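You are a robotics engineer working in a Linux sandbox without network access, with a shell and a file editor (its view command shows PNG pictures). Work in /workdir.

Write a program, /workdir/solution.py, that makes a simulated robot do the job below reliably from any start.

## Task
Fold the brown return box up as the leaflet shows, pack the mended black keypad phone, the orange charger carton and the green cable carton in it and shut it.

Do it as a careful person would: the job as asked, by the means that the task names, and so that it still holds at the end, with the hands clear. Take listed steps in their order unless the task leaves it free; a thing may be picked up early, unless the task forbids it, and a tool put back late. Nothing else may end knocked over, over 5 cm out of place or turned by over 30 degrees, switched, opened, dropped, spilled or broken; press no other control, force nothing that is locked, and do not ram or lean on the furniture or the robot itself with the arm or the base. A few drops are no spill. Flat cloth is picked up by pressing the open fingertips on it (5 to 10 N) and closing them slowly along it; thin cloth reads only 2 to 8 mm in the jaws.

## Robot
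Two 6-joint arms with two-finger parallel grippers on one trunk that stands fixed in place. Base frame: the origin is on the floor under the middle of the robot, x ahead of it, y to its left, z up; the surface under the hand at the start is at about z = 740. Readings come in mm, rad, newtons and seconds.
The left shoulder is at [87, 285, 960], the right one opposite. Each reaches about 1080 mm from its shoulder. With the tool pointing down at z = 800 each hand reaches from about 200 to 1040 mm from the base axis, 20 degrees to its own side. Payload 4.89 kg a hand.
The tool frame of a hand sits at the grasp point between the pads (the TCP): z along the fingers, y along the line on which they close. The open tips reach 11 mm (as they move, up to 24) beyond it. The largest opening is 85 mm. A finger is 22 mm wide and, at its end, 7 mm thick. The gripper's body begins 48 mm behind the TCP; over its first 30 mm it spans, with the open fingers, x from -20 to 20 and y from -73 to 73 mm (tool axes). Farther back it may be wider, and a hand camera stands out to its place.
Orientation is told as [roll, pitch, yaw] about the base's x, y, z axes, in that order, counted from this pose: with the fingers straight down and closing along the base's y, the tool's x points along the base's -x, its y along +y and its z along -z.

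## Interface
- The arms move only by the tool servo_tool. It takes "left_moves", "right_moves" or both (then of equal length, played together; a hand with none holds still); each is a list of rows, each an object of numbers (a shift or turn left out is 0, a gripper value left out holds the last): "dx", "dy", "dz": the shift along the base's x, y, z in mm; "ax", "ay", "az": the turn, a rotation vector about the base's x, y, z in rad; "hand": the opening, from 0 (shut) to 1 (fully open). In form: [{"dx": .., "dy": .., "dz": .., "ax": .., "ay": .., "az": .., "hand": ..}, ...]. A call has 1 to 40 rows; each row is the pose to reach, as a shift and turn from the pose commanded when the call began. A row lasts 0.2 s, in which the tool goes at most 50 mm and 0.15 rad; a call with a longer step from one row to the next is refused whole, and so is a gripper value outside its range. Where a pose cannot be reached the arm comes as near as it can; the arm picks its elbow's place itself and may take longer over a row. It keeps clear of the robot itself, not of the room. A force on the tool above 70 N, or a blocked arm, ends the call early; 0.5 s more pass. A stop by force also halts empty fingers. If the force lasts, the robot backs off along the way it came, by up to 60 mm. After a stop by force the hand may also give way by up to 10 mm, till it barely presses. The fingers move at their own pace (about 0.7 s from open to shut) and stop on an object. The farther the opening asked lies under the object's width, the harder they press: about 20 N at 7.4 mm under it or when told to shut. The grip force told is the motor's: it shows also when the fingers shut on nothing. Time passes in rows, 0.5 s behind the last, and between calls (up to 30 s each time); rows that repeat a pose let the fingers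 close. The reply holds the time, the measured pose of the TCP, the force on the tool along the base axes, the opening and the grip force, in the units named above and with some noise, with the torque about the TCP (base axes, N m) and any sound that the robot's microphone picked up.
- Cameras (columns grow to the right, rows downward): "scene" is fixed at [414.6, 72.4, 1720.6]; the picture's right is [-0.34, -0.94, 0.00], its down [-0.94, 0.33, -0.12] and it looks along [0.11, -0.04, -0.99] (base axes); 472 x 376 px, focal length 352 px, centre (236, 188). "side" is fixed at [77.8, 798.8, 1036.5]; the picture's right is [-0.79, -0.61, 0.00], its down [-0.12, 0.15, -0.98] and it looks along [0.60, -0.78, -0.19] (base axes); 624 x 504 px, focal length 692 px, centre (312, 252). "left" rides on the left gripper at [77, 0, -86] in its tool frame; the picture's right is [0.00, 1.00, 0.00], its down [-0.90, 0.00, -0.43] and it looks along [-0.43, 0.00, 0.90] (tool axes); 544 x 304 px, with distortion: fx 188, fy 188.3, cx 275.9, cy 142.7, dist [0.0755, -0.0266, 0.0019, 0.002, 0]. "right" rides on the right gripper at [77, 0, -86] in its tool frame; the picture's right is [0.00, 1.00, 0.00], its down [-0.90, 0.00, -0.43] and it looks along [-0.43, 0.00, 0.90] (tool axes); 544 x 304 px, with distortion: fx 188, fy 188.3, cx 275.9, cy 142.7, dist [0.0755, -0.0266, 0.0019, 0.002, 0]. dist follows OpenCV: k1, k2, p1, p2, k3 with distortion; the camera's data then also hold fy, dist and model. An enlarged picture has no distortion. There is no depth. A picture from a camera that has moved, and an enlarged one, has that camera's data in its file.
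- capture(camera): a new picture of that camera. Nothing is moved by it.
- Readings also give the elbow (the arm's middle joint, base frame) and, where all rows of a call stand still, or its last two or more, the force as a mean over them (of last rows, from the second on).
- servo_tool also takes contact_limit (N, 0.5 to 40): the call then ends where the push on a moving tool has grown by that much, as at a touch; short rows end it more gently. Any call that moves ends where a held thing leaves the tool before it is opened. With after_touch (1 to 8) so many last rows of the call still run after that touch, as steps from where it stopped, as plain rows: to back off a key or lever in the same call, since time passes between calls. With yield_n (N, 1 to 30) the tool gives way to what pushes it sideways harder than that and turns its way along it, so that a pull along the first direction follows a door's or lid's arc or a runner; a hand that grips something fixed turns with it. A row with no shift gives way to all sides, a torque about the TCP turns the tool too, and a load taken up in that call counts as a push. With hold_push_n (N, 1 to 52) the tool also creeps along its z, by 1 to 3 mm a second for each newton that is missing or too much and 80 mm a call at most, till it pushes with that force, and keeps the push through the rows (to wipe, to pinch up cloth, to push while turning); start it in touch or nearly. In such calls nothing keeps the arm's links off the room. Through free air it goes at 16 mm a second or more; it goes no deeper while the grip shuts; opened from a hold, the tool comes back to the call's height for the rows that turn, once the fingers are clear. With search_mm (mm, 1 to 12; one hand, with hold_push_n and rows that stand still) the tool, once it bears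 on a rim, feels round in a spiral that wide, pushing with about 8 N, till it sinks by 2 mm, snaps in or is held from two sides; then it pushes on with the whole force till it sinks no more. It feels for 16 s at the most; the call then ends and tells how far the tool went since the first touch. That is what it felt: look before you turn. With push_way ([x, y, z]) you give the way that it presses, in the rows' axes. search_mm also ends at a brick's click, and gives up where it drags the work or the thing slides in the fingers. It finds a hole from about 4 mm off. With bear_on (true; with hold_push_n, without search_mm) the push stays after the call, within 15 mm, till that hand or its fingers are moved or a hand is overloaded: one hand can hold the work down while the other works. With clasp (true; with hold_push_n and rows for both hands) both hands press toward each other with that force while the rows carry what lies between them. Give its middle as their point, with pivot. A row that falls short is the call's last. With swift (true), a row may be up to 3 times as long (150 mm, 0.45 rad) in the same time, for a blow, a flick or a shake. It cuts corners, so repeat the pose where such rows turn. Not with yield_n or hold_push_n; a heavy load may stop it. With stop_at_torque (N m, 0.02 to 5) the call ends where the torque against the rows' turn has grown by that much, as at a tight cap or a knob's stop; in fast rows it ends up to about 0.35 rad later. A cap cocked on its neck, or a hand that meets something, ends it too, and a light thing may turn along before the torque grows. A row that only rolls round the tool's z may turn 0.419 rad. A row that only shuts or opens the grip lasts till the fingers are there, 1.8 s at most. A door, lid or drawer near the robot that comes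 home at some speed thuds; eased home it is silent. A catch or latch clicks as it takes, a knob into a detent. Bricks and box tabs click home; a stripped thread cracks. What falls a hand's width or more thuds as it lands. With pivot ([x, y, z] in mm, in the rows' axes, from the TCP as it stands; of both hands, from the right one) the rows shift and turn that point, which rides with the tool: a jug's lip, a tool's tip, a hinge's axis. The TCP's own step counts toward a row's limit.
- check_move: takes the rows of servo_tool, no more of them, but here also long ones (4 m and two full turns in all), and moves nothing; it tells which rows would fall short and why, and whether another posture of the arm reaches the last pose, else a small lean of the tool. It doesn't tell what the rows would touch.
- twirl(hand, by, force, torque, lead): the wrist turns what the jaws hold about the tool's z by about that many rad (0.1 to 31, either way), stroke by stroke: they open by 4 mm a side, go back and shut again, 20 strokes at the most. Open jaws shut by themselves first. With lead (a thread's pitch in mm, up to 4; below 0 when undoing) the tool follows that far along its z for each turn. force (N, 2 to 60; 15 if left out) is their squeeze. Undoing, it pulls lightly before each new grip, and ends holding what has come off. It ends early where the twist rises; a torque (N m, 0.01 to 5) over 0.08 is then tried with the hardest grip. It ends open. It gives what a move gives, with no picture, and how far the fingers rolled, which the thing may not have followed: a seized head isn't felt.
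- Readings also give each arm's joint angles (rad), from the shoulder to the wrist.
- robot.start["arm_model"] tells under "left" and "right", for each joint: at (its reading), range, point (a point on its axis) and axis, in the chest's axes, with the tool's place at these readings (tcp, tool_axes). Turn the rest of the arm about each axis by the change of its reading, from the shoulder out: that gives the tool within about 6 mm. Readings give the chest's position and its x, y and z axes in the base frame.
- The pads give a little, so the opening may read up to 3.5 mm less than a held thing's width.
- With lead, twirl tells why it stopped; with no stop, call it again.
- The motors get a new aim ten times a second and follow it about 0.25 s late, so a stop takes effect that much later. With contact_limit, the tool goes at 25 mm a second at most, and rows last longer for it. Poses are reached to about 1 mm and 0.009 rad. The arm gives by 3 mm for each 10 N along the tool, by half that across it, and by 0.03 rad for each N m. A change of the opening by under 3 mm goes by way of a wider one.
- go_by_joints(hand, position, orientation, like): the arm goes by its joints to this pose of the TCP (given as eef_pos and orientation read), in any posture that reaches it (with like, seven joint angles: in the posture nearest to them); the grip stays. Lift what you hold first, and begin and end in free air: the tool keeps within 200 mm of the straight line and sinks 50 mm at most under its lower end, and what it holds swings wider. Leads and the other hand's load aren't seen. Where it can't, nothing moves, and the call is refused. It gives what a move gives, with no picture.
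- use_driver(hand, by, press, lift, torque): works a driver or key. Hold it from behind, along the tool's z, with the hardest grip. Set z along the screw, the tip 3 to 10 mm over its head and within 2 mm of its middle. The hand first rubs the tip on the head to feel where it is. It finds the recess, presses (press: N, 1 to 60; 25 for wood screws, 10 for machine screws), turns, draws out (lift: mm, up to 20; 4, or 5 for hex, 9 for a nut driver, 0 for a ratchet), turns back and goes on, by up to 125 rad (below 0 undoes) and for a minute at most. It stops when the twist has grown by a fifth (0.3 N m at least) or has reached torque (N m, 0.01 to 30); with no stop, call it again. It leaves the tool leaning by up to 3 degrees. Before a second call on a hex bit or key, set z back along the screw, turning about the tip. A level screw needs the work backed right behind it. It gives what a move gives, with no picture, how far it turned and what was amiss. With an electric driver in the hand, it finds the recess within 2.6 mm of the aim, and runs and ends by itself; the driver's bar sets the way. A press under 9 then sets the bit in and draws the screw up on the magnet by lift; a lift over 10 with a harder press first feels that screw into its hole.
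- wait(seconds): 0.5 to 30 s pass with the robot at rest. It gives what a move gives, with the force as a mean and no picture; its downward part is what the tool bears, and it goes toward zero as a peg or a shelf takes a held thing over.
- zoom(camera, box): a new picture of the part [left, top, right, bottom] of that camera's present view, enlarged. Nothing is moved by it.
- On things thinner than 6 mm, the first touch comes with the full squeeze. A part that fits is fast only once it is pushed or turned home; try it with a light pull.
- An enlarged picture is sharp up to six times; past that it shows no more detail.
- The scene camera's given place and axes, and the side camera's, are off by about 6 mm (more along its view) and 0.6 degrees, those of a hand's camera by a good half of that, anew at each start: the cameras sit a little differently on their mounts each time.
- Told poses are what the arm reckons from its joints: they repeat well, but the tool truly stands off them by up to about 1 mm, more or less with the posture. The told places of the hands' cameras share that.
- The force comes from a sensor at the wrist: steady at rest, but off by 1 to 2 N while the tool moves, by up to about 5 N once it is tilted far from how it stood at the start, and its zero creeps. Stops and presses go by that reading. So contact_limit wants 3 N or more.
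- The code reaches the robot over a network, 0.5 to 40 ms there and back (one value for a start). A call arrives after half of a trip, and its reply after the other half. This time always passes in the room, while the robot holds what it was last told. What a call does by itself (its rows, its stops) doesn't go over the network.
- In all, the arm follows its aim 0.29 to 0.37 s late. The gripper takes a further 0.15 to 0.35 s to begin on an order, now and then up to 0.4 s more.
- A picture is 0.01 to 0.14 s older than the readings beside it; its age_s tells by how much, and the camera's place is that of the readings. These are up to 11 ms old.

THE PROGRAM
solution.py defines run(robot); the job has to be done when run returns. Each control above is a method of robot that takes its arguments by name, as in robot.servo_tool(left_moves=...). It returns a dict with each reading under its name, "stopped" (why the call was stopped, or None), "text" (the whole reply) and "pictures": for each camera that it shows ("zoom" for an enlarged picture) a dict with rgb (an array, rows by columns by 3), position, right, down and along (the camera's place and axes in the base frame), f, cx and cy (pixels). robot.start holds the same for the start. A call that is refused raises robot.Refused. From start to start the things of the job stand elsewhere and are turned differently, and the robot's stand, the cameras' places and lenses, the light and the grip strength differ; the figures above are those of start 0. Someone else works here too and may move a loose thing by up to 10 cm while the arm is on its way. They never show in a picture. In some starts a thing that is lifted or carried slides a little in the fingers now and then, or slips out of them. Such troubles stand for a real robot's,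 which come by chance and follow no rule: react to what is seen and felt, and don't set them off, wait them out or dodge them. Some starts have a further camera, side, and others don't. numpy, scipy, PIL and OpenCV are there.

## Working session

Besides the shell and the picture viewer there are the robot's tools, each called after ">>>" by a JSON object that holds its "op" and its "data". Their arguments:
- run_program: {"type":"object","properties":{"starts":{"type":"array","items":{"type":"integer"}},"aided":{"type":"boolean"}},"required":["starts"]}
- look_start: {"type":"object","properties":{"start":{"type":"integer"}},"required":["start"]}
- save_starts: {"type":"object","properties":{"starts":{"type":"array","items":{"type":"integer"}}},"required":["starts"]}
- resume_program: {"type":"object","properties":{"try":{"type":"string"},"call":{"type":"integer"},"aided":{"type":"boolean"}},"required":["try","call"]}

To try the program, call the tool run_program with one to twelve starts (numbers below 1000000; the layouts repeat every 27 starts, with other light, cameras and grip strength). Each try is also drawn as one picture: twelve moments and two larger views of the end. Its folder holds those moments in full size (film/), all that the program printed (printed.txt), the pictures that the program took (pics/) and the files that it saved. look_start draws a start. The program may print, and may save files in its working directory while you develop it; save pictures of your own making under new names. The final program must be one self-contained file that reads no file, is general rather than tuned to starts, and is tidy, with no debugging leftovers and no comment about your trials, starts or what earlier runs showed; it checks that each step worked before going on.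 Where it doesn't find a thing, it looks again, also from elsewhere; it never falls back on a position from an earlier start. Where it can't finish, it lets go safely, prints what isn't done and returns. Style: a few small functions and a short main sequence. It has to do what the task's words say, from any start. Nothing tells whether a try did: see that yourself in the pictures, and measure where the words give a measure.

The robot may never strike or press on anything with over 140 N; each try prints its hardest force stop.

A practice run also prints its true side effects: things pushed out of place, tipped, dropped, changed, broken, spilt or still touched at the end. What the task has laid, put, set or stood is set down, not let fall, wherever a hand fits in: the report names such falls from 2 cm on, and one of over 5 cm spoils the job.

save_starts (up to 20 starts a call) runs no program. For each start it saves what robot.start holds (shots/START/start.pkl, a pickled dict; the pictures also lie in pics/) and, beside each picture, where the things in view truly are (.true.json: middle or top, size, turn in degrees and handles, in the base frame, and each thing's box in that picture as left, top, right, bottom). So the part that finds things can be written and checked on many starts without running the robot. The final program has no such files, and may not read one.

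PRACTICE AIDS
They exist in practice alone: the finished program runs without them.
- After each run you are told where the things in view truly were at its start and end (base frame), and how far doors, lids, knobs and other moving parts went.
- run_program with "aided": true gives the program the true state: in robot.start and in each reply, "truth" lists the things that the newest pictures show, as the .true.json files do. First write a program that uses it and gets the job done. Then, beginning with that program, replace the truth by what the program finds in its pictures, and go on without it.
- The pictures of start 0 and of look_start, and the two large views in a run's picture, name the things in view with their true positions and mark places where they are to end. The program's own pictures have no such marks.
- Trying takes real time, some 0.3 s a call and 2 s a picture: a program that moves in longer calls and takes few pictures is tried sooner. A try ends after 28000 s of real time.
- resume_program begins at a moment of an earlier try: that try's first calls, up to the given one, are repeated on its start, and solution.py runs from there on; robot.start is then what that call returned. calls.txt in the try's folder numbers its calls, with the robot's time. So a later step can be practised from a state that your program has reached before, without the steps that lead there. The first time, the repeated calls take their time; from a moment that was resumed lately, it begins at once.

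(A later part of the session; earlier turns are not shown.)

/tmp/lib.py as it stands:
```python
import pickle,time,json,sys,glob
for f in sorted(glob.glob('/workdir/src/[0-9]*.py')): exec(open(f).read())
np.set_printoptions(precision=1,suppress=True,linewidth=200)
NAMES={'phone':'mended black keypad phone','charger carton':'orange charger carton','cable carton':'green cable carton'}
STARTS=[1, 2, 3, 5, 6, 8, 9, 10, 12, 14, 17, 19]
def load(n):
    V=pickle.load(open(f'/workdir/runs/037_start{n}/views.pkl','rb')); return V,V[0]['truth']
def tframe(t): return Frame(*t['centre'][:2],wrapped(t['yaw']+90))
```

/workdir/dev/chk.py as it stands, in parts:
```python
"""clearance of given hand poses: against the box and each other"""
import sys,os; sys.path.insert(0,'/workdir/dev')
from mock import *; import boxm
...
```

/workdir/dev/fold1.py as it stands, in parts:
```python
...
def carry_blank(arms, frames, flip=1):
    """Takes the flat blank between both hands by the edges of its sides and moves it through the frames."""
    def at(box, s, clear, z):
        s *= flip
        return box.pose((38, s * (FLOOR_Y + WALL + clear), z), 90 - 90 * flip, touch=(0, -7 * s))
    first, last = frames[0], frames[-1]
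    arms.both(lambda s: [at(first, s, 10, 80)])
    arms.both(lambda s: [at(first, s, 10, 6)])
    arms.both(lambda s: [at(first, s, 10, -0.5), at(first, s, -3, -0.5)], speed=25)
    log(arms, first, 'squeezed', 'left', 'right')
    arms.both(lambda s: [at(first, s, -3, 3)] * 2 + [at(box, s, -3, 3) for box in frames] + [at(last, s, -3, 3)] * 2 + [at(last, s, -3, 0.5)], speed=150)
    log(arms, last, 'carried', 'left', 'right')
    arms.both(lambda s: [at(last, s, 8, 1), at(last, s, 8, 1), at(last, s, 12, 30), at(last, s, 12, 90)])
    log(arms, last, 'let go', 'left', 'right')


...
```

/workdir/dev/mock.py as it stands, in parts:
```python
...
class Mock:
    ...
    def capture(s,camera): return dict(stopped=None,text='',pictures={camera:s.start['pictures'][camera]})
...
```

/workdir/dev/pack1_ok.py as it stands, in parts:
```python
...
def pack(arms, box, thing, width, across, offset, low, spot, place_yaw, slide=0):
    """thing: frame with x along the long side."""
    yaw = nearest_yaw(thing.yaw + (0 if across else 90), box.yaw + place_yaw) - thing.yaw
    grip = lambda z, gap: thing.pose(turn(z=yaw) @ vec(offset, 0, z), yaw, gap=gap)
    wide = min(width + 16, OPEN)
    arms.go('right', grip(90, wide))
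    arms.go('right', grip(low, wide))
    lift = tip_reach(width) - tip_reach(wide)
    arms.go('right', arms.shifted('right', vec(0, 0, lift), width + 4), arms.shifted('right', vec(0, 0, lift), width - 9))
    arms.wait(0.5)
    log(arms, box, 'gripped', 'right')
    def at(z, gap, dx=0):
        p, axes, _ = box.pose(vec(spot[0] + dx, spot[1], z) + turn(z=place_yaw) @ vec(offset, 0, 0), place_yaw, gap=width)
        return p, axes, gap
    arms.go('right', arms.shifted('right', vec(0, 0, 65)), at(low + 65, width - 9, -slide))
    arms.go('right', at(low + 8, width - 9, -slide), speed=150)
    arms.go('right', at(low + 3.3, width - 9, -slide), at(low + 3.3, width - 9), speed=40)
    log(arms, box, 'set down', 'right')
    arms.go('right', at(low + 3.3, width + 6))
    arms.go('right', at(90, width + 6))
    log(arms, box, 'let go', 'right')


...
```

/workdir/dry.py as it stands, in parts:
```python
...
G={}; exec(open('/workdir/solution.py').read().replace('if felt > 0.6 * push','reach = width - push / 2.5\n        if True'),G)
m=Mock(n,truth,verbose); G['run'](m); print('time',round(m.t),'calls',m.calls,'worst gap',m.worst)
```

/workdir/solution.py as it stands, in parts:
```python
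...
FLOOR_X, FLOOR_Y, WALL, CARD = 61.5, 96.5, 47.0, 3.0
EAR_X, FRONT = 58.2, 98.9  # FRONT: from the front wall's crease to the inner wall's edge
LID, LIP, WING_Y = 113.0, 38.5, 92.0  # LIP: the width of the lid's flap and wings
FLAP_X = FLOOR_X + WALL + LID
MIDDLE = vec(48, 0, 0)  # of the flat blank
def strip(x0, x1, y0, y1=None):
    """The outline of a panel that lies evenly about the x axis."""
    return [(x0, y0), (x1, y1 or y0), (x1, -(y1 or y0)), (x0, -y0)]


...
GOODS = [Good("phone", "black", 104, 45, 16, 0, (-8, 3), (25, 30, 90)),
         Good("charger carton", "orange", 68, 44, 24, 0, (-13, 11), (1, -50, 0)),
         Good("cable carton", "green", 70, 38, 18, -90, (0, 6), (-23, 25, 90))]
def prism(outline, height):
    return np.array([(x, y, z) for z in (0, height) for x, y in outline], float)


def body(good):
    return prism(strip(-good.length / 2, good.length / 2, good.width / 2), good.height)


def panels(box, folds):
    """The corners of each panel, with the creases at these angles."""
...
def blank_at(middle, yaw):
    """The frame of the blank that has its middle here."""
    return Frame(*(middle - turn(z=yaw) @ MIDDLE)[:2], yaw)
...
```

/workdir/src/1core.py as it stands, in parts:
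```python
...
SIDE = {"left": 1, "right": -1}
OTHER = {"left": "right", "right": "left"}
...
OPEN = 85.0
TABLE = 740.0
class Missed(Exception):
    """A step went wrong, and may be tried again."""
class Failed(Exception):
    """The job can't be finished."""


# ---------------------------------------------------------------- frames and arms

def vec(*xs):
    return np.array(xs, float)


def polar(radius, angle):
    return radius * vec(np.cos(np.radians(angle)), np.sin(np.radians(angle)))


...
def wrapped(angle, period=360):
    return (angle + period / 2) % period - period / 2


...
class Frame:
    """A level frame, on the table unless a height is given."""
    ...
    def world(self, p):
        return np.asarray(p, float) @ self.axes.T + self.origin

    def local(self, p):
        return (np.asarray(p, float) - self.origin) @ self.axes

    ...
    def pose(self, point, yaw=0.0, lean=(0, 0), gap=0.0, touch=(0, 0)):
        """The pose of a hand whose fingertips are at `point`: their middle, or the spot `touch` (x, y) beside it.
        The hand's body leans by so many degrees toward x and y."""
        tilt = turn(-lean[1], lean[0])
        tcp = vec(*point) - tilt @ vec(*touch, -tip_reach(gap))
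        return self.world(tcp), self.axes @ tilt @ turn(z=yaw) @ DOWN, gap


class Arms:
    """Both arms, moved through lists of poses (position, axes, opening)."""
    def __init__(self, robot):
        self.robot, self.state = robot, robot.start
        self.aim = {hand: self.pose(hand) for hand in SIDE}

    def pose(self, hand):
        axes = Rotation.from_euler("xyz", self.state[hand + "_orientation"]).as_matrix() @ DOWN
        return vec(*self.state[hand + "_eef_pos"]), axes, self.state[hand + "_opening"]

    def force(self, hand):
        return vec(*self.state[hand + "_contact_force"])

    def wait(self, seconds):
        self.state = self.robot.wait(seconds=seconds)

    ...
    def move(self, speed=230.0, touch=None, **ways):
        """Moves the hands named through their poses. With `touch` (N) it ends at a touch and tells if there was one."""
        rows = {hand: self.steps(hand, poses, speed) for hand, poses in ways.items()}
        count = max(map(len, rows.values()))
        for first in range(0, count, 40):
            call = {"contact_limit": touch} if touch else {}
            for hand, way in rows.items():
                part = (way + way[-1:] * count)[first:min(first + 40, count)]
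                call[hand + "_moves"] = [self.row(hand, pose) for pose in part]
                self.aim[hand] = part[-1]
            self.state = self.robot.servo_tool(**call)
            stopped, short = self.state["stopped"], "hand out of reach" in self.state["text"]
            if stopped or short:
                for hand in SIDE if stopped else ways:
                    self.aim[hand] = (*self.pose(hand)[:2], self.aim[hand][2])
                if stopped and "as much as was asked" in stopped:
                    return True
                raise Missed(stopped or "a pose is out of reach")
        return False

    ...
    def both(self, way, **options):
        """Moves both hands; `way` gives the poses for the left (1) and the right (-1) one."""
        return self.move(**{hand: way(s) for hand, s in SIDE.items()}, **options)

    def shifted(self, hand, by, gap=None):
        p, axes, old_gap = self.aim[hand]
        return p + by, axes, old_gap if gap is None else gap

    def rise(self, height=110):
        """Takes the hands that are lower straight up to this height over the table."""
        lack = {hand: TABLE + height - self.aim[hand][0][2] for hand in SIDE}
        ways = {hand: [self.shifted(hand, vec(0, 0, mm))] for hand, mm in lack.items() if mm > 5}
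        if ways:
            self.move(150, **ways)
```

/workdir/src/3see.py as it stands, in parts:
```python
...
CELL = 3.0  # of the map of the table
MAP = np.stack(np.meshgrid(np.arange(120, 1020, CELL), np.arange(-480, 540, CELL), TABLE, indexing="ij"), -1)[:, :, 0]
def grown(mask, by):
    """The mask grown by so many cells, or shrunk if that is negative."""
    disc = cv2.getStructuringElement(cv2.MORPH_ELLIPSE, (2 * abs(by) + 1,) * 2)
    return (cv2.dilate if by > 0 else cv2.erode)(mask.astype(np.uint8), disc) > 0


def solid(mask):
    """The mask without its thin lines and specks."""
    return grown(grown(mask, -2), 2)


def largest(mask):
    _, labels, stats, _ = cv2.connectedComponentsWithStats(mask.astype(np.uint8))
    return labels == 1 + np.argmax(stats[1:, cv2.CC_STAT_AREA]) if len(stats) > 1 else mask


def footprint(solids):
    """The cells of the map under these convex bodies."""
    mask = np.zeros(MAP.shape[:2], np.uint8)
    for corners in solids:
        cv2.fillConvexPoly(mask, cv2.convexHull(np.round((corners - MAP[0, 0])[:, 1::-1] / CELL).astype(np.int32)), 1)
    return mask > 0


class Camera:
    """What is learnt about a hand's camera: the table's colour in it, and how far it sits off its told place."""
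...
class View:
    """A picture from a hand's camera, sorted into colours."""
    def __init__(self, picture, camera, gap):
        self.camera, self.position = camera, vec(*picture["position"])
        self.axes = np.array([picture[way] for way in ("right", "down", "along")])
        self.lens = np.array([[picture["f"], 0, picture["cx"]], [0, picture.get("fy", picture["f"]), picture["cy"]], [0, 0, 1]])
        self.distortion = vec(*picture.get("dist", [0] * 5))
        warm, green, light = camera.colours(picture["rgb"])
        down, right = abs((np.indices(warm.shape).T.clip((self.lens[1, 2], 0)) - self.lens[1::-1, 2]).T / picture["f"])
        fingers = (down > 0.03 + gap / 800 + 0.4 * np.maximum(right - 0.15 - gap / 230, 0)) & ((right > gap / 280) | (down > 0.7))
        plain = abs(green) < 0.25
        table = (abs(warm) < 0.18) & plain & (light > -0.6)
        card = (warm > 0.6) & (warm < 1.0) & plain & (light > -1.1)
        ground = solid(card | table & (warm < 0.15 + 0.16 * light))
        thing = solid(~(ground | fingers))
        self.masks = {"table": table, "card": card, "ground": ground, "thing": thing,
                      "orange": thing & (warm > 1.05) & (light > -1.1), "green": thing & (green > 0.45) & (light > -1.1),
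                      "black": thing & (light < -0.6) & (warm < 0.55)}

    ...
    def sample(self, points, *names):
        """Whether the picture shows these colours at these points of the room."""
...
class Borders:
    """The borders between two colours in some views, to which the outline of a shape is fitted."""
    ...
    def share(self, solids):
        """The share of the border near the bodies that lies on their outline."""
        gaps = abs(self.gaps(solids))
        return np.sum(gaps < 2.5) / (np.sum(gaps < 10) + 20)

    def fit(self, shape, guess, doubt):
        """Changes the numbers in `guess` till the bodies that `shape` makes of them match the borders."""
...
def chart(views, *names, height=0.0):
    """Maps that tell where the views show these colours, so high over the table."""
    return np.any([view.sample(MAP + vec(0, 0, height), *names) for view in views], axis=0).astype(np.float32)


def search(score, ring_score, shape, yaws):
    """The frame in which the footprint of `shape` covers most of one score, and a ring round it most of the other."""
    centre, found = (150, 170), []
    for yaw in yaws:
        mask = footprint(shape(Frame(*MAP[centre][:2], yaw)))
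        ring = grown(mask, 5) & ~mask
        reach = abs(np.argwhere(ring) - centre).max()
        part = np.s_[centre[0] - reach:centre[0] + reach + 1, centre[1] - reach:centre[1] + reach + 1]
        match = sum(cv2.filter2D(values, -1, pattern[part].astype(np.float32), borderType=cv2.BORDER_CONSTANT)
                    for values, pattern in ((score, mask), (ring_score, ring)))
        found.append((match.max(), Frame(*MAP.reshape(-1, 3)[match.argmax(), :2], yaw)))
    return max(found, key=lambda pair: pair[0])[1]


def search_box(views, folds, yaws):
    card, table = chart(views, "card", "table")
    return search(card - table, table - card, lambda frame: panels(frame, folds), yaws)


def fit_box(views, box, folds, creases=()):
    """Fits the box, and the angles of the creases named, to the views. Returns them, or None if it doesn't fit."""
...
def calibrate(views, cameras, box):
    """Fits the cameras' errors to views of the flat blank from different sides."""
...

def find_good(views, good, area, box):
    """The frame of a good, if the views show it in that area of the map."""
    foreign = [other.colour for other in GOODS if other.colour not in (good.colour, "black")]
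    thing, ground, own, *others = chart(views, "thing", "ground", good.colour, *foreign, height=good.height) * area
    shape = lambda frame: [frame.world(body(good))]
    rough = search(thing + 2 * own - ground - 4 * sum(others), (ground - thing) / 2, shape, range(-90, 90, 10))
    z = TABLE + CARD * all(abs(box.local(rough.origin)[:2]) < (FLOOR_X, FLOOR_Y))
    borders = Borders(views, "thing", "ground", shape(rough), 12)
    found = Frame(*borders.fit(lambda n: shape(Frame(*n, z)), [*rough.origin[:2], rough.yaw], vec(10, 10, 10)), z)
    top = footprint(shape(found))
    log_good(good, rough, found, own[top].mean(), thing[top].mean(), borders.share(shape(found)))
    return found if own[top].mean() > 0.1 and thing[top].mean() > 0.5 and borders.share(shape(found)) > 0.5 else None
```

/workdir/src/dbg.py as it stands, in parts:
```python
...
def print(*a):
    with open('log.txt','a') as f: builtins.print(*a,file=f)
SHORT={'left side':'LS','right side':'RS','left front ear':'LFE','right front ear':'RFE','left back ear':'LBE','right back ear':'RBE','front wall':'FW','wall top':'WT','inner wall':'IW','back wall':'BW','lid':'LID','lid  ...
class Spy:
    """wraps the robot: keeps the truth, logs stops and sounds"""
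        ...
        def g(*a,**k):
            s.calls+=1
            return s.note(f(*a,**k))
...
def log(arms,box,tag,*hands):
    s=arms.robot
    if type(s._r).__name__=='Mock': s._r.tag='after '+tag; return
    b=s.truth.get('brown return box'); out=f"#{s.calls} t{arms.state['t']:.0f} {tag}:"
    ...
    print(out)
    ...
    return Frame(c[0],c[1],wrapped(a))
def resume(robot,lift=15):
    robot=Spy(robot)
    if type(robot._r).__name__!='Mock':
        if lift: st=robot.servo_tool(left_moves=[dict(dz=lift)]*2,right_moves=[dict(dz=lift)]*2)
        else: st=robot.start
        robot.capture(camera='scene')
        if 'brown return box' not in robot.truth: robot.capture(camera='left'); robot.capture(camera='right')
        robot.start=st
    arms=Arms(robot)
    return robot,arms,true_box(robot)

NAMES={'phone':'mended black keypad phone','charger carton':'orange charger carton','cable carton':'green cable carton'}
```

```bash
cd /workdir; python3 - <<'E'
s=open('src/1core.py').read()
s=s.replace('''    """The job can't be finished."""

''','''    """The job can't be finished."""


def require(condition, otherwise):
    if not condition:
        raise Missed(otherwise)

''')
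s=s.replace('''        self.robot, self.state = robot, robot.start
''','''        self.robot, self.state, self.clicks = robot, robot.start, 0
''')
s=s.replace('''            stopped, short = self.state["stopped"], "hand out of reach" in self.state["text"]
''','''            self.clicks += self.state["text"].partition("heard:")[2].count("click")
            stopped, short = self.state["stopped"], "hand out of reach" in self.state["text"]
''')
open('src/1core.py','w').write(s)
s=open('src/3see.py').read()
s=s.replace("ground = solid(card | table & (warm < 0.15 + 0.16 * light))","ground = solid(card) | solid(table & (warm < 0.15 + 0.16 * light))")
s=s.replace('''def footprint(solids):''','''def cells_between(low, high):
    return ((MAP[..., :2] >= low) & (MAP[..., :2] <= high)).all(2)


def footprint(solids):''')
s=s.replace('''    return np.any([view.sample(MAP + vec(0, 0, height), *names) for view in views], axis=0).astype(np.float32)''','''    return np.any([view.sample(MAP + vec(0, 0, height), *names) for view in views], axis=0)''')
s=s.replace('''cv2.filter2D(values, -1, pattern[part]''','''cv2.filter2D(values.astype(np.float32), -1, pattern[part]''')
s=s.replace('''    card, table = chart(views, "card", "table")
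''','''    card, table = 1.0 * chart(views, "card", "table")
''')
old=s[s.index("def find_good"):]
new='''def find_good(views, good, area, box):
    """The frame of a good, if the views show it in that area of the map."""
    foreign = [other.colour for other in GOODS if other.colour not in (good.colour, "black")]
    ground = chart(views, "ground")[0] | chart(views, "ground", height=good.height)[0]
    thing, own, *others = 1.0 * (chart(views, "thing", good.colour, *foreign, height=good.height) & area & ~ground)
    shape = lambda frame: [frame.world(body(good))]
    rough = search(thing + 2 * own - ground - 4 * sum(others), (ground - thing) / 2, shape, range(-90, 90, 10))
    z = TABLE + CARD * all(abs(box.local(rough.origin)[:2]) < (FLOOR_X, FLOOR_Y))
    borders = Borders(views, "thing", "ground", shape(rough), 12)
    found = Frame(*borders.fit(lambda n: shape(Frame(*n, z)), [*rough.origin[:2], rough.yaw], vec(10, 10, 10)), z)
    top = footprint(shape(found))
    log_good(good, rough, found, own[top].mean(), thing[top].mean(), borders.share(shape(found)))
    return found if own[top].mean() > 0.06 and thing[top].mean() > 0.4 and borders.share(shape(found)) > 0.35 else None
'''
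s=s.replace(old,new)
open('src/3see.py','w').write(s)
E
cat > src/4scene.py <<'E'


# ---------------------------------------------------------------- what is known of the room
# A station is where the left hand takes a picture: x, y, z, yaw and lean. The right hand mirrors it.

WIDE = [(0, 240, 380, -90, -8), (0, 110, 380, -90, 0)]
CLOSE = [(0, 100, 170, -90, 0), (-20, 125, 200, 0, 0), (-30, 150, 200, 60, 0)]


class Scene:
    """Looks at the table, and keeps what was last seen of it, of the box and its creases, and of the goods."""

    def __init__(self, robot):
        self.arms, self.cameras = Arms(robot), {hand: Camera() for hand in SIDE}
        self.box, self.folds, self.goods, self.views = None, {}, {}, []
        self.corners, self.leaflet = None, None

    def pictures(self, *hands):
        self.arms.wait(0.5)
        shots = {hand: self.arms.robot.capture(camera=hand)["pictures"][hand] for hand in hands}
        return [View(shot, self.cameras[hand], self.arms.pose(hand)[2]) for hand, shot in shots.items()]

    def visit(self, spot, stations):
        """The views from these stations over a spot of the table."""
        views, frame = [], Frame(*spot[:2])
        self.arms.rise()
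        for x, y, z, yaw, lean in stations:
            self.arms.both(lambda s: [frame.pose((x, y * s, z), yaw * s, (0, lean * s), OPEN)])
            views += self.pictures(*SIDE)
        return views

    def survey(self):
        """Finds the flat blank, learns the cameras' errors from it and maps the table."""
        for x in (530, 450, 580):
            wide = self.visit((x, 30), WIDE)
            self.box = search_box(wide, {}, range(-180, 180, 4))
            close = self.visit(self.box.world(MIDDLE), CLOSE)
            found = calibrate(close, self.cameras.values(), self.box) and fit_box(close, self.box, {})
            if found:
                self.box = found[0]
                self.map_table(wide)
                return self.find_goods(GOODS, wide)
        raise Failed("the flat box isn't to be seen")

    def map_table(self, views):
        table, blank = solid(chart(views, "table")[0]), footprint(panels(self.box, {}))
        top = largest(grown(table, -1) | blank) & table
        x, y = MAP[top.sum(1) > 20, 0, 0], MAP[0, top.sum(0) > 20, 1]
        self.corners = vec(x[0], y[0]), vec(x[-1], y[-1])
        hidden = cells_between(*self.corners) & ~table & ~grown(blank, 3)
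        self.leaflet = footprint([MAP[hidden & grown(largest(grown(hidden, -9)), 13)]])

    def area(self):
        """Where goods may lie; they can reach over onto the table to the right."""
        return cells_between(self.corners[0] - (-6, 70), self.corners[1] - 6) & ~grown(self.leaflet, 2)

    def find_goods(self, goods, views=None):
        for x in (self.corners[0][0] + 250, 450, 580):
            views = views or self.visit((max(x, 450), 30), WIDE)
            found = {good: find_good(views, good, self.area(), self.box) for good in goods}
            self.goods.update(found)
            goods, views = [good for good in goods if not found[good]], None
            if not goods:
                return
        raise Failed(f"the {goods[0].name} isn't to be seen")

    def look(self, creases=(), x=MIDDLE[0]):
        """Finds the box anew and measures the creases named; `creases` tells the angles that are expected."""
        folds = {**self.folds, **dict(creases)}
        for station in CLOSE + WIDE:
            self.views = self.visit(self.box.world((x, 0, 0)), [station])
            rough = search_box(self.views, folds, self.box.yaw + np.arange(-45, 46, 3))
            found = fit_box(self.views, rough, folds, creases)
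            if found:
                self.box, self.folds = found
                return
        raise Failed("the box isn't to be seen")

    def off_leaflet(self, box):
        """The frame, brought toward the robot till the blank and the fingers at its sides clear the leaflet."""
        near = grown(self.leaflet, 4)
        while (footprint(carried(box)) & near).any():
            box = Frame(box.origin[0] - CELL, box.origin[1], box.yaw)
        return box

    def work_place(self, room=0):
        """Where the box is folded, with so much more room behind the lid."""
        front, y = self.corners[0][0], self.corners[1][1] - 185
        return Frame(self.off_leaflet(Frame(front + 230 + room, y)).origin[0] - room, y)


def carried(box):
    """The flat blank with the fingers that carry it."""
    return panels(box, {}) + [box.world(prism(strip(20, 56, 172), 0))]
E
cat > src/5goods.py <<'E'


# ---------------------------------------------------------------- moving the goods, with the right hand

def span(good):
    return good.length if good.twist else good.width


def gripping(good, place, up, gap):
    """The pose of the hand that holds the good so far above this place."""
    ahead, low = good.grip
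    hand = Frame(*place.origin[:2], place.yaw + good.twist, place.origin[2])
    return *hand.pose((ahead, 0, low + up), gap=span(good))[:2], min(gap, OPEN)


def hover(scene, good):
    """Goes over the good, and follows it till a picture shows it right under the hand. Returns its place."""
    for _ in range(5):
        place = scene.goods[good]
        place = Frame(*place.origin[:2], wrapped(place.yaw + good.twist, 180) - good.twist)
        scene.arms.move(left=[scene.work_place().pose((0, 260, 200), -90, gap=OPEN)], right=[gripping(good, place, 85, OPEN)])
        nearby = cells_between(place.origin[:2] - 170, place.origin[:2] + 170)
        found = scene.goods[good] = find_good(scene.pictures("right"), good, scene.area() & nearby, scene.box)
        if not found:
            scene.find_goods([good])
        elif found.near(place, 20, 20, 180):
            return Frame(*found.origin[:2], place.yaw + wrapped(found.yaw - place.yaw, 180), found.origin[2])
    raise Missed(f"the {good.name} isn't where it was seen")


def set_down(arms, good, place, height):
    """Carries the good at this height to the place, and lowers it. Tells whether it came all the way down."""
    at = lambda up: gripping(good, place, up, span(good) - 9)
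    arms.go("right", arms.shifted("right", vec(0, 0, at(height)[0][2] - arms.aim["right"][0][2])), speed=120)
    arms.go("right", at(height), at(height), speed=200)
    arms.go("right", at(-2), touch=4)
    log(arms, place, 'set down', 'right')
    return arms.pose("right")[0][2] < at(8)[0][2]


def move_good(scene, good, goal, height):
    arms, place = scene.arms, hover(scene, good)
    wide = span(good) + 16
    arms.go("right", gripping(good, place, 32, wide))
    require(not arms.go("right", gripping(good, place, 0, wide), touch=6), f"the fingers have no room at the {good.name}")
    arms.go("right", gripping(good, place, 0, span(good) - 9))
    log(arms, place, 'gripped', 'right')
    held = abs(arms.pose("right")[2] - span(good)) < 5
    arrived = held and set_down(arms, good, goal, height)
    if held and not arrived:
        set_down(arms, good, place, height)
    arms.go("right", arms.shifted("right", 0, span(good) + 6 if arrived else min(wide, OPEN)))
    require(arrived, f"the {good.name} found no room" if held else f"the {good.name} wasn't gripped")
    scene.goods[good] = goal


def park(scene, good, zone):
    """Sets the good on the nearest free spot outside the zone."""
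    others = footprint([place.world(body(other)) for other, place in scene.goods.items() if other != good])
    taken = ~cells_between(scene.corners[0] + (25, -10), scene.corners[1]) | grown(scene.leaflet, 8) | grown(others, 4)
    distance = np.linalg.norm(MAP - scene.goods[good].origin, axis=2) / 1000
    goal = search(1 - distance - 100 * (taken | grown(zone, 3)), -20.0 * taken,
                  lambda frame: [frame.world(body(good))], vec(-45, 0, 45) - good.twist)
    move_good(scene, good, goal, 36)
    scene.arms.rise()


def pack(scene, good):
    x, y, yaw = good.spot
    move_good(scene, good, Frame(*scene.box.world((x, y, 0))[:2], scene.box.yaw + yaw, TABLE + CARD), 54)


def in_box(scene, good):
    """Whether the last look showed the good's colour on the box's floor."""
    inside = footprint([scene.box.world(prism(strip(-FLOOR_X + 10, FLOOR_X - 6, FLOOR_Y - 3), 0))])
    seen = np.sum(chart(scene.views, good.colour, height=good.height + CARD)[0] & inside) * CELL ** 2
    log_seen(good, seen / (good.length * good.width))
    return seen > 0.1 * good.length * good.width


# ---------------------------------------------------------------- laying the blank out

def way_to(scene, goal):
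    """Frames from the blank's place to the goal in small steps, turning about its middle."""
    start, end, yaw = scene.box.world(MIDDLE), goal.world(MIDDLE), wrapped(scene.box.yaw)
    count = int(max(np.linalg.norm(end - start) / 25, abs(yaw) / 6)) + 2
    return [scene.off_leaflet(blank_at(start + t * (end - start), yaw * (1 - t))) for t in np.linspace(0, 1, count)]


def carry_blank(arms, box, way, flip):
    """Takes the flat blank between both hands by the edges of its sides, and moves it along the way."""
    def at(frame, s, clear, z):
        return frame.pose((38, flip * s * (FLOOR_Y + WALL + clear), z), 90 - 90 * flip, touch=(0, -7 * flip * s))
    arms.both(lambda s: [at(box, s, 10, 80)])
    arms.both(lambda s: [at(box, s, 10, 6)])
    arms.both(lambda s: [at(box, s, 10, -0.5), at(box, s, -3, -0.5)], speed=25)
    log(arms, box, 'squeezed', 'left', 'right')
    require(flip * (arms.force("left") - arms.force("right")) @ box.axes[:, 1] > 3, "the blank isn't between the hands")
    arms.both(lambda s: [at(frame, s, -3, 3) for frame in [box, box, *way, way[-1], way[-1]]] + [at(way[-1], s, -3, 0.5)], speed=150)
    log(arms, way[-1], 'carried', 'left', 'right')
    arms.both(lambda s: [at(way[-1], s, clear, z) for clear, z in ((8, 1), (8, 1), (12, 30), (12, 100))])


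def lay_out(scene):
    """Brings the blank to the work place with its front wall toward the robot, after moving goods out of its way."""
    goal = scene.work_place()
    for _ in range(10):
        way = way_to(scene, goal)
        zone = footprint([solid for frame in [scene.box, *way] for solid in carried(frame)])
        zone = grown(zone, 4) | footprint([goal.world(prism(strip(-190, 295, 178), 0))])
        blocking = [good for good in GOODS if (footprint([scene.goods[good].world(body(good))]) & zone).any()]
        try:
            if blocking:
                park(scene, blocking[0], zone)
                continue
            if scene.box.near(goal, 12, 4):
                return
            backward = abs(way[0].yaw) > 100  # then the hands change sides half way
            carry_blank(scene.arms, scene.box, [frame for frame in way if abs(frame.yaw) > 87 or not backward], -1 if backward else 1)
        except Missed as why:
            recover(scene, why)
        scene.look()
    raise Failed("the blank isn't laid out")
E
cat > src/6fold.py <<'E'


# ---------------------------------------------------------------- folding

class Flap:
    """A flap whose crease lies on the table, and the hand that pushes it with the narrow side of its shut fingers."""

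    def __init__(self, scene, hand, crease, out, width):
        self.arms, self.box, self.hand = scene.arms, scene.box, hand
        self.crease, self.out, self.width = vec(*crease), vec(*out), width

    def at(self, away, z, lean=0.0):
        return self.box.pose((*(self.crease + away * self.out), z), -90 * self.out[1], lean * self.out, touch=-11 * self.out)

    def arc(self, angle, radius, z=0.0, lean=0.0):
        return self.at(*polar(radius, angle) + (0, z), lean)

    def go(self, *poses, **options):
        self.arms.go(self.hand, *poses, **options)

    def hold(self, spot, yaw, lean, depth=6):
        """The other hand presses the card to the table at this spot, and this one comes down beside the flap."""
        holder, at = OTHER[self.hand], lambda z: self.box.pose((*spot, z), yaw, lean)
        self.arms.move(**{holder: [at(90)], self.hand: [self.at(self.width + 10, 90)]})
        self.arms.go(holder, at(45), at(14), at(-depth), speed=90)
        log(self.arms, self.box, 'hold', holder)
        require(self.arms.force(holder)[2] > 8, "the card isn't held down")
        self.go(self.at(self.width + 10, 6))

    def catch(self, push):
        """Sets the fingertips on the table and presses them on the edge. Returns how far out and how high they are."""
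        rest = self.arms.force(self.hand)
        self.go(self.at(self.width + 8, -2), speed=20)
        low = self.arms.pose(self.hand)[0][2] - self.at(0, 0)[0][2] - 0.3
        self.go(self.at(self.width + 8, low))
        reach = self.width - push / 2.5
        for _ in range(4):
            self.go(self.at(reach, low), speed=25)
            felt = (self.arms.force(self.hand) - rest) @ self.box.axes[:, :2] @ self.out
            log(self.arms, self.box, f'edge low={low:.1f} reach={reach-self.width:.1f} push={felt:.1f}', self.hand)
            reach += (felt - push) / 2.5
            if felt > 0.6 * push:
                break
        require(felt > 0.6 * push, "the flap's edge wasn't felt")
        return reach, low

    def lift(self, push, lean=20):
        """Lifts the flat flap by friction on its edge, far enough for it to stay off the table."""
        reach, low = self.catch(push)
        self.go(*[self.arc(angle, reach, low, lean * np.clip((angle - 20) / 30, 0, 1)) for angle in range(0, 56, 5)], speed=40)
        log(self.arms, self.box, 'lifted', self.hand)
        self.go(self.arc(45, self.width + 2, 0, lean / 2), self.arc(30, self.width + 8),
                self.at(self.width + 10, 12), self.at(self.width + 10, 6), speed=100)

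    def fold(self, most, seconds=0):
        """Gets under the lifted flap and folds it far past the upright, since it springs back."""
        over = lambda angle: self.arc(angle, self.width - 9, 2.5)
        self.go(*[self.arc(angle, self.width - 1.5, -9) for angle in (25, 35, 45, 60, 75, 90)],
                *map(over, range(105, most - 14, 10)), speed=60)
        for angle in (most - 10, most):
            if self.arms.force(self.hand)[2] < 22:
                self.go(over(angle), speed=40)
            log(self.arms, self.box, f'over {angle}', self.hand)
        if seconds:
            self.arms.wait(seconds)
        self.go(*map(over, range(most - 15, 100, -15)), self.arc(80, self.width - 4), self.arc(55, self.width + 6),
                self.at(self.width, 90), speed=120)


def fold_side(scene, hand):
    s = SIDE[hand]
    side = Flap(scene, hand, (0, s * FLOOR_Y), (0, s), WALL)
    side.hold((0, -42 * s), 90 * s, (0, -20 * s))
    if scene.folds.get(hand + " side", 0) < 15:
        side.lift(8)
    side.fold(165, 3)


def fold_ears(scene, hand):
    """Sweeps the fingers round the creases of a side's ears, low down, and then sets that side upright again."""
    arms, box, s = scene.arms, scene.box, SIDE[hand]
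    Flap(scene, hand, (0, s * FLOOR_Y), (0, s), WALL).hold((0, -42 * s), 90 * s, (0, -20 * s))

    def at(end, angle, z=9.0, clear=0.0):
        c, n = polar(1, angle)
        off, lean = 1.5 + 11 * abs(n) + 7 * abs(c) + clear, np.interp(angle, [60, 150], [1, 0])
        return box.pose((end * (EAR_X + 30 * c + off * n), s * (99 - 30 * n + off * c), z), 0, (8 * end * lean, 20 * s * lean))
    for end in (1, -1):
        arms.go(hand, at(end, 0, 90, 48))
        arms.go(hand, at(end, 0, 9, 48), at(end, 0, 9, 20), *[at(end, angle) for angle in np.linspace(0, 165, 10)], speed=110)
        log(arms, box, 'ear swept', hand)
        arms.go(hand, *[at(end, angle) for angle in (140, 115, 90, 70, 70)], at(end, 70, 40), at(end, 70, 90), speed=200)
    beside = lambda y, z: box.pose((0, s * y, z), 0, (0, 12 * s), touch=(0, -7 * s))
    arms.go(hand, beside(125, 90))
    arms.go(hand, beside(125, 30), beside(110, 30), beside(FLOOR_Y + 1, 30), beside(FLOOR_Y + 1, 30), speed=110)
    log(arms, box, 'nudged', hand)
    arms.go(hand, beside(115, 30), beside(120, 90))


def fold_front(scene):
    """Raises the front wall, rolls its top and the inner wall over the ears and pushes the tabs home."""
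    arms, box, clicks = scene.arms, scene.box, scene.arms.clicks
    front = Flap(scene, "right", (-FLOOR_X, 0), (-1, 0), FRONT)
    front.hold((15, -5), -90, (20, 15), 9)
    reach, low = front.catch(6)
    curl = [(0.5, 5), (1.5, 10), (3, 16), (7, 25), (15, 36), (28, 45)]
    front.go(*[front.at(reach - inward, low + z) for inward, z in curl], speed=50)
    log(arms, box, 'curled', 'right')
    finger = lambda x, z, face: box.pose((x, -42, z), 0, (0, -15), touch=(11 * face, 0))
    front.go(front.at(85, 38), front.at(106, 25), front.at(108, 15), finger(-170, 5, 1), speed=100)
    up = [(-156, 5), (-149, 14), (-141, 28), (-129, 43), (-116, 55), (-100, 64), (-84, 72), (-69, 75), (-54, 75), (-41, 72), (-30, 65)]
    front.go(*[finger(x, z, 1) for x, z in up], speed=60)
    log(arms, box, 'front up', 'right', 'left')
    down = [(-25, 56), (-22, 49), (-14, 47), (-6, 45), (-2, 38), (-2, 28), (-4, 20)]
    front.go(*[finger(x, z, 1) for x, z in down], speed=40)
    log(arms, box, 'front down', 'right', 'left')
    front.go(*[finger(x, z, -1) for x, z in ((-28, 15), (-29, 5), (-38, 5), (-46, 8))], speed=40)
    for _ in range(3):
        for x in range(-56, -85, -4):
            front.go(finger(x, 11, -1), speed=25)
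            log(arms, box, f'in {x}', 'right')
            if x < -62 and arms.force("right") @ box.axes[:, 0] > 30:
                break
        front.go(finger(x + 6, 9, -1), finger(x + 12, 7, -1), finger(x + 22, 6, -1), speed=15)
        log(arms, box, 'eased', 'right', 'left')
        if arms.clicks > clicks:
            break
    top = lambda z: box.pose((-60, -42, z), 0, (0, -15))
    front.go(finger(-38, 8, -1), finger(-33, 70, -1), top(70), speed=100)
    front.go(top(52), top(39), speed=30)
    log(arms, box, 'top', 'right', 'left')
    require(arms.clicks > clicks, "the tabs didn't click")


def square_tray(scene):
    """Takes the tray by its front wall and sets it straight, with room behind it for the lid."""
    arms, box, goal = scene.arms, scene.box, scene.work_place(38)
    at = lambda frame, z, gap: frame.pose((-58, 0, z), -90, (0, 10), gap)
    arms.move(left=[at(box, 90, 30)], right=[box.pose((0, -220, 170), 90, gap=OPEN)])
    arms.go("left", at(box, 55, 30))
    require(not arms.go("left", at(box, 20, 30), touch=8), "the fingers don't fit over the front wall")
    arms.go("left", at(box, 20, 0))
    log(arms, box, 'pinched', 'left')
    arms.go("left", at(box, 21, 0), at(goal, 21, 0), at(goal, 20, 0), speed=100)
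    arms.go("left", at(goal, 20, 30))


def hold_lid(flap):
    s = SIDE[OTHER[flap.hand]]
    flap.hold((175, 30 * s), -90 * s, (-10, 20 * s), 5)


def lift_lid_flap(scene):
    """Bends the lid's flap off the table, so that a finger can get under the lid."""
    flap = Flap(scene, "right", (FLAP_X, -40), (1, 0), LIP)
    hold_lid(flap)
    flap.lift(10, 10)


def raise_back(scene):
    """Folds the back wall up, then lays the lid back on the table, where its wings can be folded."""
    back = Flap(scene, "right", (FLOOR_X, -40), (1, 0), WALL + LID + LIP)
    back.hold((-15, 25), 0, (-12, 20))
    up = [(3.8, 192), (10, 191), (20, 191), (30, 191), (45, 192), (60, 193), (75, 194), (90, 194), (100, 194), (108, 194)]
    back.go(*[back.arc(angle, radius, -9) for angle, radius in up], speed=100)
    log(scene.arms, scene.box, 'back up', 'right', 'left')
    back.go(*[back.arc(angle, radius, -9) for angle, radius in ((95, 194), (80, 194), (65, 196), (52, 203), (45, 220), (50, 240))], speed=200)
    log(scene.arms, scene.box, 'back released', 'right', 'left')

    def inside(angle, radius):
        x, z = polar(radius, angle)
        return scene.box.pose((FLOOR_X + x, -30, z), 90, (-10, -20))
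    back.go(back.arc(65, 240), inside(80, 220), inside(80, 150), inside(72, 113.5))
    back.go(*[inside(angle, 113.5) for angle in (60, 45, 30, 15, 6, 0, 0)], speed=100)
    log(scene.arms, scene.box, 'laid back', 'right', 'left')


def fold_wing(scene, hand):
    s = SIDE[hand]
    wing = Flap(scene, hand, (178, s * WING_Y), (0, s), LIP)
    hold_lid(wing)
    if scene.folds.get(hand + " wing", 0) < 15:
        wing.lift(7)
    wing.fold(163, 3)


def fold_lid_flap(scene):
    flap = Flap(scene, "right", (FLAP_X, -40), (1, 0), LIP)
    hold_lid(flap)
    flap.fold(120)


# ---------------------------------------------------------------- shutting

def on_lid(wall, lid, along, flap=0.0, down=0.0):
    """A point (x, z) on the outside of the lid, or so far down its flap, at these angles of the creases."""
    last = wall + lid + (flap if down else 0)
    return vec(FLOOR_X, 1.5) + polar(WALL, wall) + polar(along, wall + lid) + polar(down, wall + lid + flap) + polar(1.5, last - 90)


def shut_lid(scene):
    """The right hand brings the lid over and then backs the box, while the left one tucks the flap in."""
    arms, box = scene.arms, scene.box
    behind = lambda p, lean=0: box.pose((p[0], -40, p[1]), 0, (lean, -15), touch=(-11, 0))
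    before = lambda p: box.pose((p[0], 40, p[1]), 0, (-5, 15), touch=(11, 0))
    rim = lambda x, z: box.pose((x, 70, z), 0, (-10, 25))
    under = lambda wall, lid, lean: behind(on_lid(wall, lid, LID) - polar(13, 90 - lean), lean)
    flap = lambda lid, angle: before(on_lid(90, lid, LID, angle, 22))
    arms.move(left=[rim(-58, 100), rim(-58, 60)], right=[behind((100, 130)), behind((240, 130), 20)])
    arms.move(left=[rim(-58, 45)], right=[behind((240, 12), 20)], speed=150)
    arms.go("right", behind((215, 16), 20), under(10, 8, 20), under(25, 11, 12), under(40, 13, 5), under(55, 15, 0),
            *[behind(on_lid(wall, lid, 98)) for wall, lid in ((70, 17), (80, 19), (90, 21), (90, 33), (90, 45))], speed=120)
    log(arms, box, 'lid45', 'left', 'right')
    arms.go("left", rim(-58, 56), rim(-100, 65), before((-90, 100)))
    arms.go("right", *[behind(on_lid(90, lid, 98)) for lid in (52, 59, 66)], speed=60)
    log(arms, box, 'lid66', 'left', 'right')
    arms.go("left", flap(58, 45), flap(66, 62), speed=80)
    arms.go("right", behind((-30, 115)), behind((75, 80)), behind((72, 28)), behind((63, 28)), speed=150)
    log(arms, box, 'backed', 'left', 'right')
    arms.go("left", *[flap(66, angle) for angle in (75, 90, 100, 110)], speed=40)
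    log(arms, box, 'flap bent', 'left', 'right')
    arms.go("left", flap(71, 108), flap(77, 104), speed=40)
    log(arms, box, 'flap in', 'left', 'right')
    arms.go("left", before((-62, 54)), before((-64, 90)), before((-25, 90)), speed=80)
    arms.go("left", before((-25, 60)), before((-25, 50)), speed=40)
    log(arms, box, 'pressed', 'left', 'right')
    arms.move(left=[before((-25, 100))], right=[behind((75, 30)), behind((75, 100))], speed=80)
E
cat > src/7main.py <<'E'


# ---------------------------------------------------------------- the job

Step = namedtuple("Step", "name action creases x good", defaults=({}, 0, None))
STEPS = [  # creases: the angles that the step leaves; x: where the box is looked at after it
    Step("fold the right side", lambda scene: fold_side(scene, "right"), {"right side": 90, "right back ear": -35, "right front ear": -35}),
    Step("fold the left side", lambda scene: fold_side(scene, "left"), {"left side": 90, "left back ear": -35, "left front ear": -35}),
    Step("fold the left ears", lambda scene: fold_ears(scene, "left"), {"left side": 90, "left back ear": 90, "left front ear": 90}),
    Step("fold the right ears", lambda scene: fold_ears(scene, "right"), {"right side": 90, "right back ear": 90, "right front ear": 90}),
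    Step("fold the front wall", fold_front, {"front wall": 90, "wall top": 90, "inner wall": 90}),
    Step("set the tray straight", square_tray, {}, 100),
    Step("lift the lid's flap", lift_lid_flap, {"flap": 25}, 150),
    Step("fold the back wall", raise_back, {"back wall": 8, "lid": 8, "flap": 25}, 150),
    Step("fold the left wing", lambda scene: fold_wing(scene, "left"), {"back wall": 8, "left wing": 90}, 150),
    Step("fold the right wing", lambda scene: fold_wing(scene, "right"), {"back wall": 8, "right wing": 90}, 150),
    Step("fold the lid's flap", fold_lid_flap, {"back wall": 8, "flap": 60}, 120),
    *[Step("pack the " + good.name, lambda scene, good=good: pack(scene, good), good=good) for good in GOODS],
    Step("shut the lid", shut_lid, {"back wall": 90, "lid": 90, "flap": 90}),
]


def recover(scene, why):
    """Tells what went wrong, opens a hand that may hold something, and takes the hands up."""
    print("trouble:", why)
    scene.arms.rise()


def do(scene, step):
    """Does a step, and does it again if it went wrong or a look shows that it didn't work."""
    for _ in range(3):
        try:
            step.action(scene)
            smooth = True
        except Missed as why:
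            smooth = recover(scene, why)
        scene.look(step.creases, step.x)
        folded = all(scene.folds[name] > angle - (20 if angle > 30 else 14) for name, angle in step.creases.items() if angle > 0)
        if smooth and folded and (not step.good or in_box(scene, step.good)):
            return
    raise Failed("I couldn't " + step.name)


def run(robot):
    scene = Scene(robot)
    try:
        scene.survey()
        lay_out(scene)
        for step in STEPS:
            do(scene, step)
        print("the box is folded, packed and shut")
    except (Failed, Missed, robot.Refused) as why:
        print("not done:", why)
E
python3 - <<'E'
s=open('/workdir/src/dbg.py').read()
s=s[:s.index("def resume(")]+'''
NAMES={'phone':'mended black keypad phone','charger carton':'orange charger carton','cable carton':'green cable carton'}
TRUE={'flap':'lid flap','left wing':'left lid wing','right wing':'right lid wing'}
SPY=[None]
def log_fit(box,folds,creases,share):
    s=SPY[0]; b=s.truth.get('brown return box'); out=f"   fit {share:.2f} {box.origin[:2]} {box.yaw:.1f}"
    if b: out+=f" err {-box.local(b['centre'])[:2]} {wrapped(box.yaw-b['yaw']-90):.1f} tilt {b['tilt']}"
    print(out,' '.join(f"{SHORT[TRUE.get(c,c)]}={folds[c]:.0f}"+(f"({s.truth[TRUE.get(c,c)]['now']:.0f})" if b else '') for c in creases))
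def log_good(good,rough,found,own,thing,share):
    t=SPY[0].truth.get(NAMES[good.name]); out=f"   {good.name} {found.origin[:2]} {found.yaw:.0f} own {own:.2f} thing {thing:.2f} share {share:.2f}"
    if t: out+=f" err {found.origin[:2]-t['centre'][:2]} {wrapped(found.yaw-t['yaw']-90,180):.0f}"
    print(out)
def log_seen(good,share): print(f'   in box {good.name} {share:.2f}')
import pickle
_pictures,_do,_run=Scene.pictures,do,run
def pictures(self,*hands):
    views=_pictures(self,*hands); s=SPY[0]
    with open('views.pkl','ab') as f:
        for h in hands: pickle.dump(dict(call=s.calls,hand=h,pic=s.cams[h],gap=self.arms.pose(h)[2],error=self.cameras[h].error,tint=self.cameras[h].tint,truth=s.truth,box=self.box and (*self.box.origin[:2],self.box.yaw),folds=self.folds),f)
    return views
Scene.pictures=pictures
def fr(f): return f and (*f.origin[:2],f.yaw,f.origin[2])
def do(scene,step):
    s=SPY[0]; i=STEPS.index(step); print(f"== {i} {step.name}  call {s.calls} t {scene.arms.state['t']:.0f} real {time.time()-s.t0:.0f}")
    pickle.dump(dict(call=s.calls,box=fr(scene.box),folds=scene.folds,goods={g.name:fr(f) for g,f in scene.goods.items()},corners=scene.corners,leaflet=scene.leaflet,cams={h:(c.tint,c.error) for h,c in scene.cameras.items()},aim=scene.arms.aim),open(f'state{i}.pkl','wb'))
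    if i>LAST: raise Failed('dev stop')
    _do(scene,step)
LAST=99; RESUME=None
def run(robot):
    SPY[0]=robot=Spy(robot)
    if RESUME:
        path,first=RESUME; d=pickle.load(open(f'/workdir/runs/{path}/state{first}.pkl','rb'))
        if 'left_eef_pos' not in robot.start: robot.start=robot.wait(seconds=0.5)
        scene=Scene(robot); scene.box=Frame(*d['box']); scene.folds=d['folds']; scene.corners=d['corners']; scene.leaflet=d['leaflet']; scene.arms.aim=d['aim']
        scene.goods={g:Frame(*d['goods'][g.name]) for g in GOODS}
        for h,c in scene.cameras.items(): c.tint,c.error=d['cams'][h]
        try:
            for step in STEPS[first:]: do(scene,step)
            print('done')
        except (Failed,Missed) as why: print('not done:',why)
    else: _run(robot)
    print('end: calls',robot.calls,'t',robot.last['t'],'real',round(time.time()-robot.t0))
'''
open('/workdir/src/dbg.py','w').write(s)
E
cat > mkdev.sh <<'E'
#!/bin/bash
# usage: mkdev.sh ["python statement to append"]
cd /workdir; cat src/[0-9]*.py src/dbg.py > solution.py; echo "$1" >> solution.py; python3 -m py_compile solution.py
E
chmod +x mkdev.sh; ./mkdev.sh; wc -l solution.py; head -5 runs/036*/calls.txt | cut -c1-200; ls runs/036* runs/037_start1 | head -40
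```

```text
1004 solution.py
1 1.9 s servo_tool
2 1.9 s capture
3 2.8 s servo_tool
4 3.8 s servo_tool
5 5.4 s servo_tool
runs/036_start24:
calls.txt
film
film.png
log.txt
pics
printed.txt
solution.py
v01_in.png
v02_done.png

runs/037_start1:
calls.txt
film
film.png
log.txt
pics
printed.txt
solution.py
views.pkl
```

```bash
cd /workdir; cat > /tmp/tables.py <<'E'
exec(open('/tmp/lib.py').read())
out={}; ims=[]
for n in range(27):
    st=pickle.load(open(f'/workdir/shots/{n}/start.pkl','rb')); T={}
    for ff in glob.glob(f'/workdir/shots/{n}/pics/*.true.json'): T.update({t['name']:t for t in json.load(open(ff))['things']})
    v=View(st['pictures']['scene'],Camera(),0); box=tframe(T['brown return box'])
    table=solid(chart([v],'table')[0]); top=largest(grown(grown(table,-1)|footprint(panels(box,{})),6))&table
    x, y = MAP[top.sum(1) > 15, 0, 0], MAP[0, top.sum(0) > 15, 1]
    L=T.get('box folding leaflet'); print(n,x[0],x[-1],y[0],y[-1],L and (L.get('centre'),L.get('size'),L.get('yaw')))
    out[n]=(vec(x[0],y[0]),vec(x[-1],y[-1]))
    ims.append(cv2.resize(st['pictures']['scene']['rgb'],(283,226)))
pickle.dump(out,open('/tmp/tables.pkl','wb'))
E
python3 /tmp/tables.py
```

```text
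0 318.0 1017.0 -171.0 411.0 None
1 333.0 1017.0 -378.0 369.0 None
2 240.0 933.0 -312.0 459.0 ([849.0, 20.0, 873.0], [420.0, 193.0, 265.0], -90.0)
3 330.0 1017.0 -264.0 324.0 None
4 324.0 1017.0 -198.0 387.0 None
5 375.0 960.0 -300.0 483.0 None
6 276.0 936.0 -213.0 351.0 NoneTraceback (most recent call last):
  File "/tmp/tables.py", line 9, in <module>
    L=T.get('box folding leaflet'); print(n,x[0],x[-1],y[0],y[-1],L and (L.get('centre'),L.get('size'),L.get('yaw')))
                                            ~^^^
IndexError: index 0 is out of bounds for axis 0 with size 0
```

```bash
cd /workdir; cat > dry2.py <<'E'
import sys,json,builtins,os,glob,pickle
sys.path.insert(0,'/workdir/dev'); os.chdir('/tmp')
from mock import *
for f in sorted(glob.glob('/workdir/src/[0-9]*.py')): exec(open(f).read())
np.set_printoptions(precision=0,suppress=True,linewidth=200)
NAMES={'phone':'mended black keypad phone','charger carton':'orange charger carton','cable carton':'green cable carton'}
n=int(sys.argv[1]); verbose='v' in sys.argv[2:]; only='lay' in sys.argv[2:]
T={}
for ff in glob.glob(f'/workdir/shots/{n}/pics/*.true.json'): T.update({t['name']:t for t in json.load(open(ff))['things']})
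tf=lambda t: Frame(*t['centre'][:2],wrapped(t['yaw']+90))
m=Mock(n,None,verbose)
def log(arms,box,tag,*h): m.tag='after '+tag
def require(*a): pass
def in_box(*a): return True
Arms.force=lambda s,h: vec(0,0,0)
_move=Arms.move
Arms.move=lambda s,speed=230.,touch=None,**w:_move(s,25 if touch else speed,None,**w)
def survey(self):
    self.visit((530,30),WIDE); self.box=tf(T['brown return box']); self.visit(self.box.world(MIDDLE),CLOSE)
    f=glob.glob(f'/workdir/runs/*_start{n}/views.pkl')
    if f:
        F=open(sorted(f)[-1],'rb'); V=pickle.load(F)
        if isinstance(V,dict): V=[V]+[pickle.load(F) for _ in range(3)]
        else: V=V[:2]+V[4:6]
        self.map_table([View(v['pic'],self.cameras[v['hand']],OPEN) for v in V])
    else:
        xf,yl={20:(325,420),23:(228,420),24:(325,250),21:(375,220),25:(228,320),16:(228,370),26:(276,270),11:(325,220),4:(324,380),13:(324,270),15:(375,420),22:(324,320)}[n]
        self.corners=vec(xf,yl-580),vec(xf+720,yl); self.leaflet=cells_between((xf+490,yl-500),(xf+720,yl-80))
    self.goods={g:tf(T[NAMES[g.name]]) for g in GOODS}
    P=MAP[self.leaflet]; hull=cv2.convexHull(P[:,:2].astype(np.float32))
    def extra(A):
        A=A[A[:,2]-A[:,3]<740+265]
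        if not len(A): return 1e9,''
        d=np.array([-cv2.pointPolygonTest(hull,(float(a[0]-0.73*(a[2]-740)),float(a[1])),True)*0.81-a[3] for a in A[::2]]); return d.min(),A[::2][d.argmin(),:3]
    m.extra=extra
    w=self.work_place(); print(n,'table',*self.corners,'work',w.origin[:2],'x-xf',w.origin[0]-self.corners[0][0],'tray',self.work_place(38).origin[0]-self.corners[0][0],'yaw',round(self.box.yaw))
Scene.survey=survey
Scene.pictures=lambda s,*h:[s.arms.wait(0.5)]
def look(self,creases=(),x=48): self.visit(self.box.world((x,0,0)),CLOSE[:1]); self.folds.update(creases)
Scene.look=look
def find_good(v,good,a,b): return S.goods[good]
_carry=carry_blank
def carry_blank(arms,box,way,flip): _carry(arms,box,way,flip); S.box=way[-1]; print('  carry',flip,way[0].origin[:2],way[0].yaw,'->',way[-1].origin[:2],way[-1].yaw)
_mg=move_good
def move_good(scene,good,goal,h):
    if h<50: print('  park',good.name,scene.goods[good].origin[:2],'->',goal.origin[:2],goal.yaw)
    _pose=Arms.pose; Arms.pose=lambda s,hh:(*_pose(s,hh)[:2],span(good)); _mg(scene,good,goal,h); Arms.pose=_pose
_sq=square_tray
def sq(scene): _sq(scene); scene.box=scene.work_place(38)
STEPS=[s._replace(action=sq) if s.action is _sq else s for s in STEPS]
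S=Scene(m); S.survey(); lay_out(S); t0=m.t
if not only:
    for step in STEPS:
        m.tag=step.name
        if verbose: print('==',step.name)
        do(S,step)
print('  time',round(t0),round(m.t),'calls',m.calls,'worst gap',round(m.worst[0]),m.worst[1])
E
time python3 dry2.py 9 2>&1 | cut -c1-200 | tail -50
```

```text
9 table [ 177. -261.] [888. 324.] work [407. 139.] x-xf 230.0 tray 203.0 yaw 2
  carry 1 [362. 128.] 2.0 -> [407. 139.] 0.0
 52 t= 90.8 after ear swept        l  n= 5 gap= 102 low= 113 lim=0.07 w2=[1.2, 1.29] ex=238 [462. 236. 832.] LIMIT
 53 t= 94.5 after ear swept        l  n=16 gap=  63 low=  33 lim=0.35 w2=[1.57, 1.29] ex=256 [382. 216. 753.] REACH
221 t=367.1 after set down         lr n=12 gap=   7 low= 134 lim=0.51 w2=[1.57, 1.57] ex=311 [416.  63. 890.] HANDS
222 t=371.3 shut the lid           lr n=16 gap=  63 low=  81 lim=0.00 w2=[1.11, 1.19] ex=98 [728.  64. 984.] LIMIT
223 t=372.6 shut the lid           lr n= 4 gap= 275 low=  30 lim=0.00 w2=[1.11, 1.19] ex=47 [638.  95. 749.] REACH LIMIT
224 t=376.7 shut the lid           r  n=18 gap=  92 low=  32 lim=0.00 w2=[1.11, 1.37] ex=58 [626.  95. 751.] LIMIT
225 t=378.0 after lid45            l  n= 4 gap=  64 low=  78 lim=0.14 w2=[1.33, 1.37] ex=325 [331. 215. 801.] REACH
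  time 25 394 calls 234 worst gap 7 after set down
real	0m6.084s
user	0m6.188s
sys	0m0.102s
```

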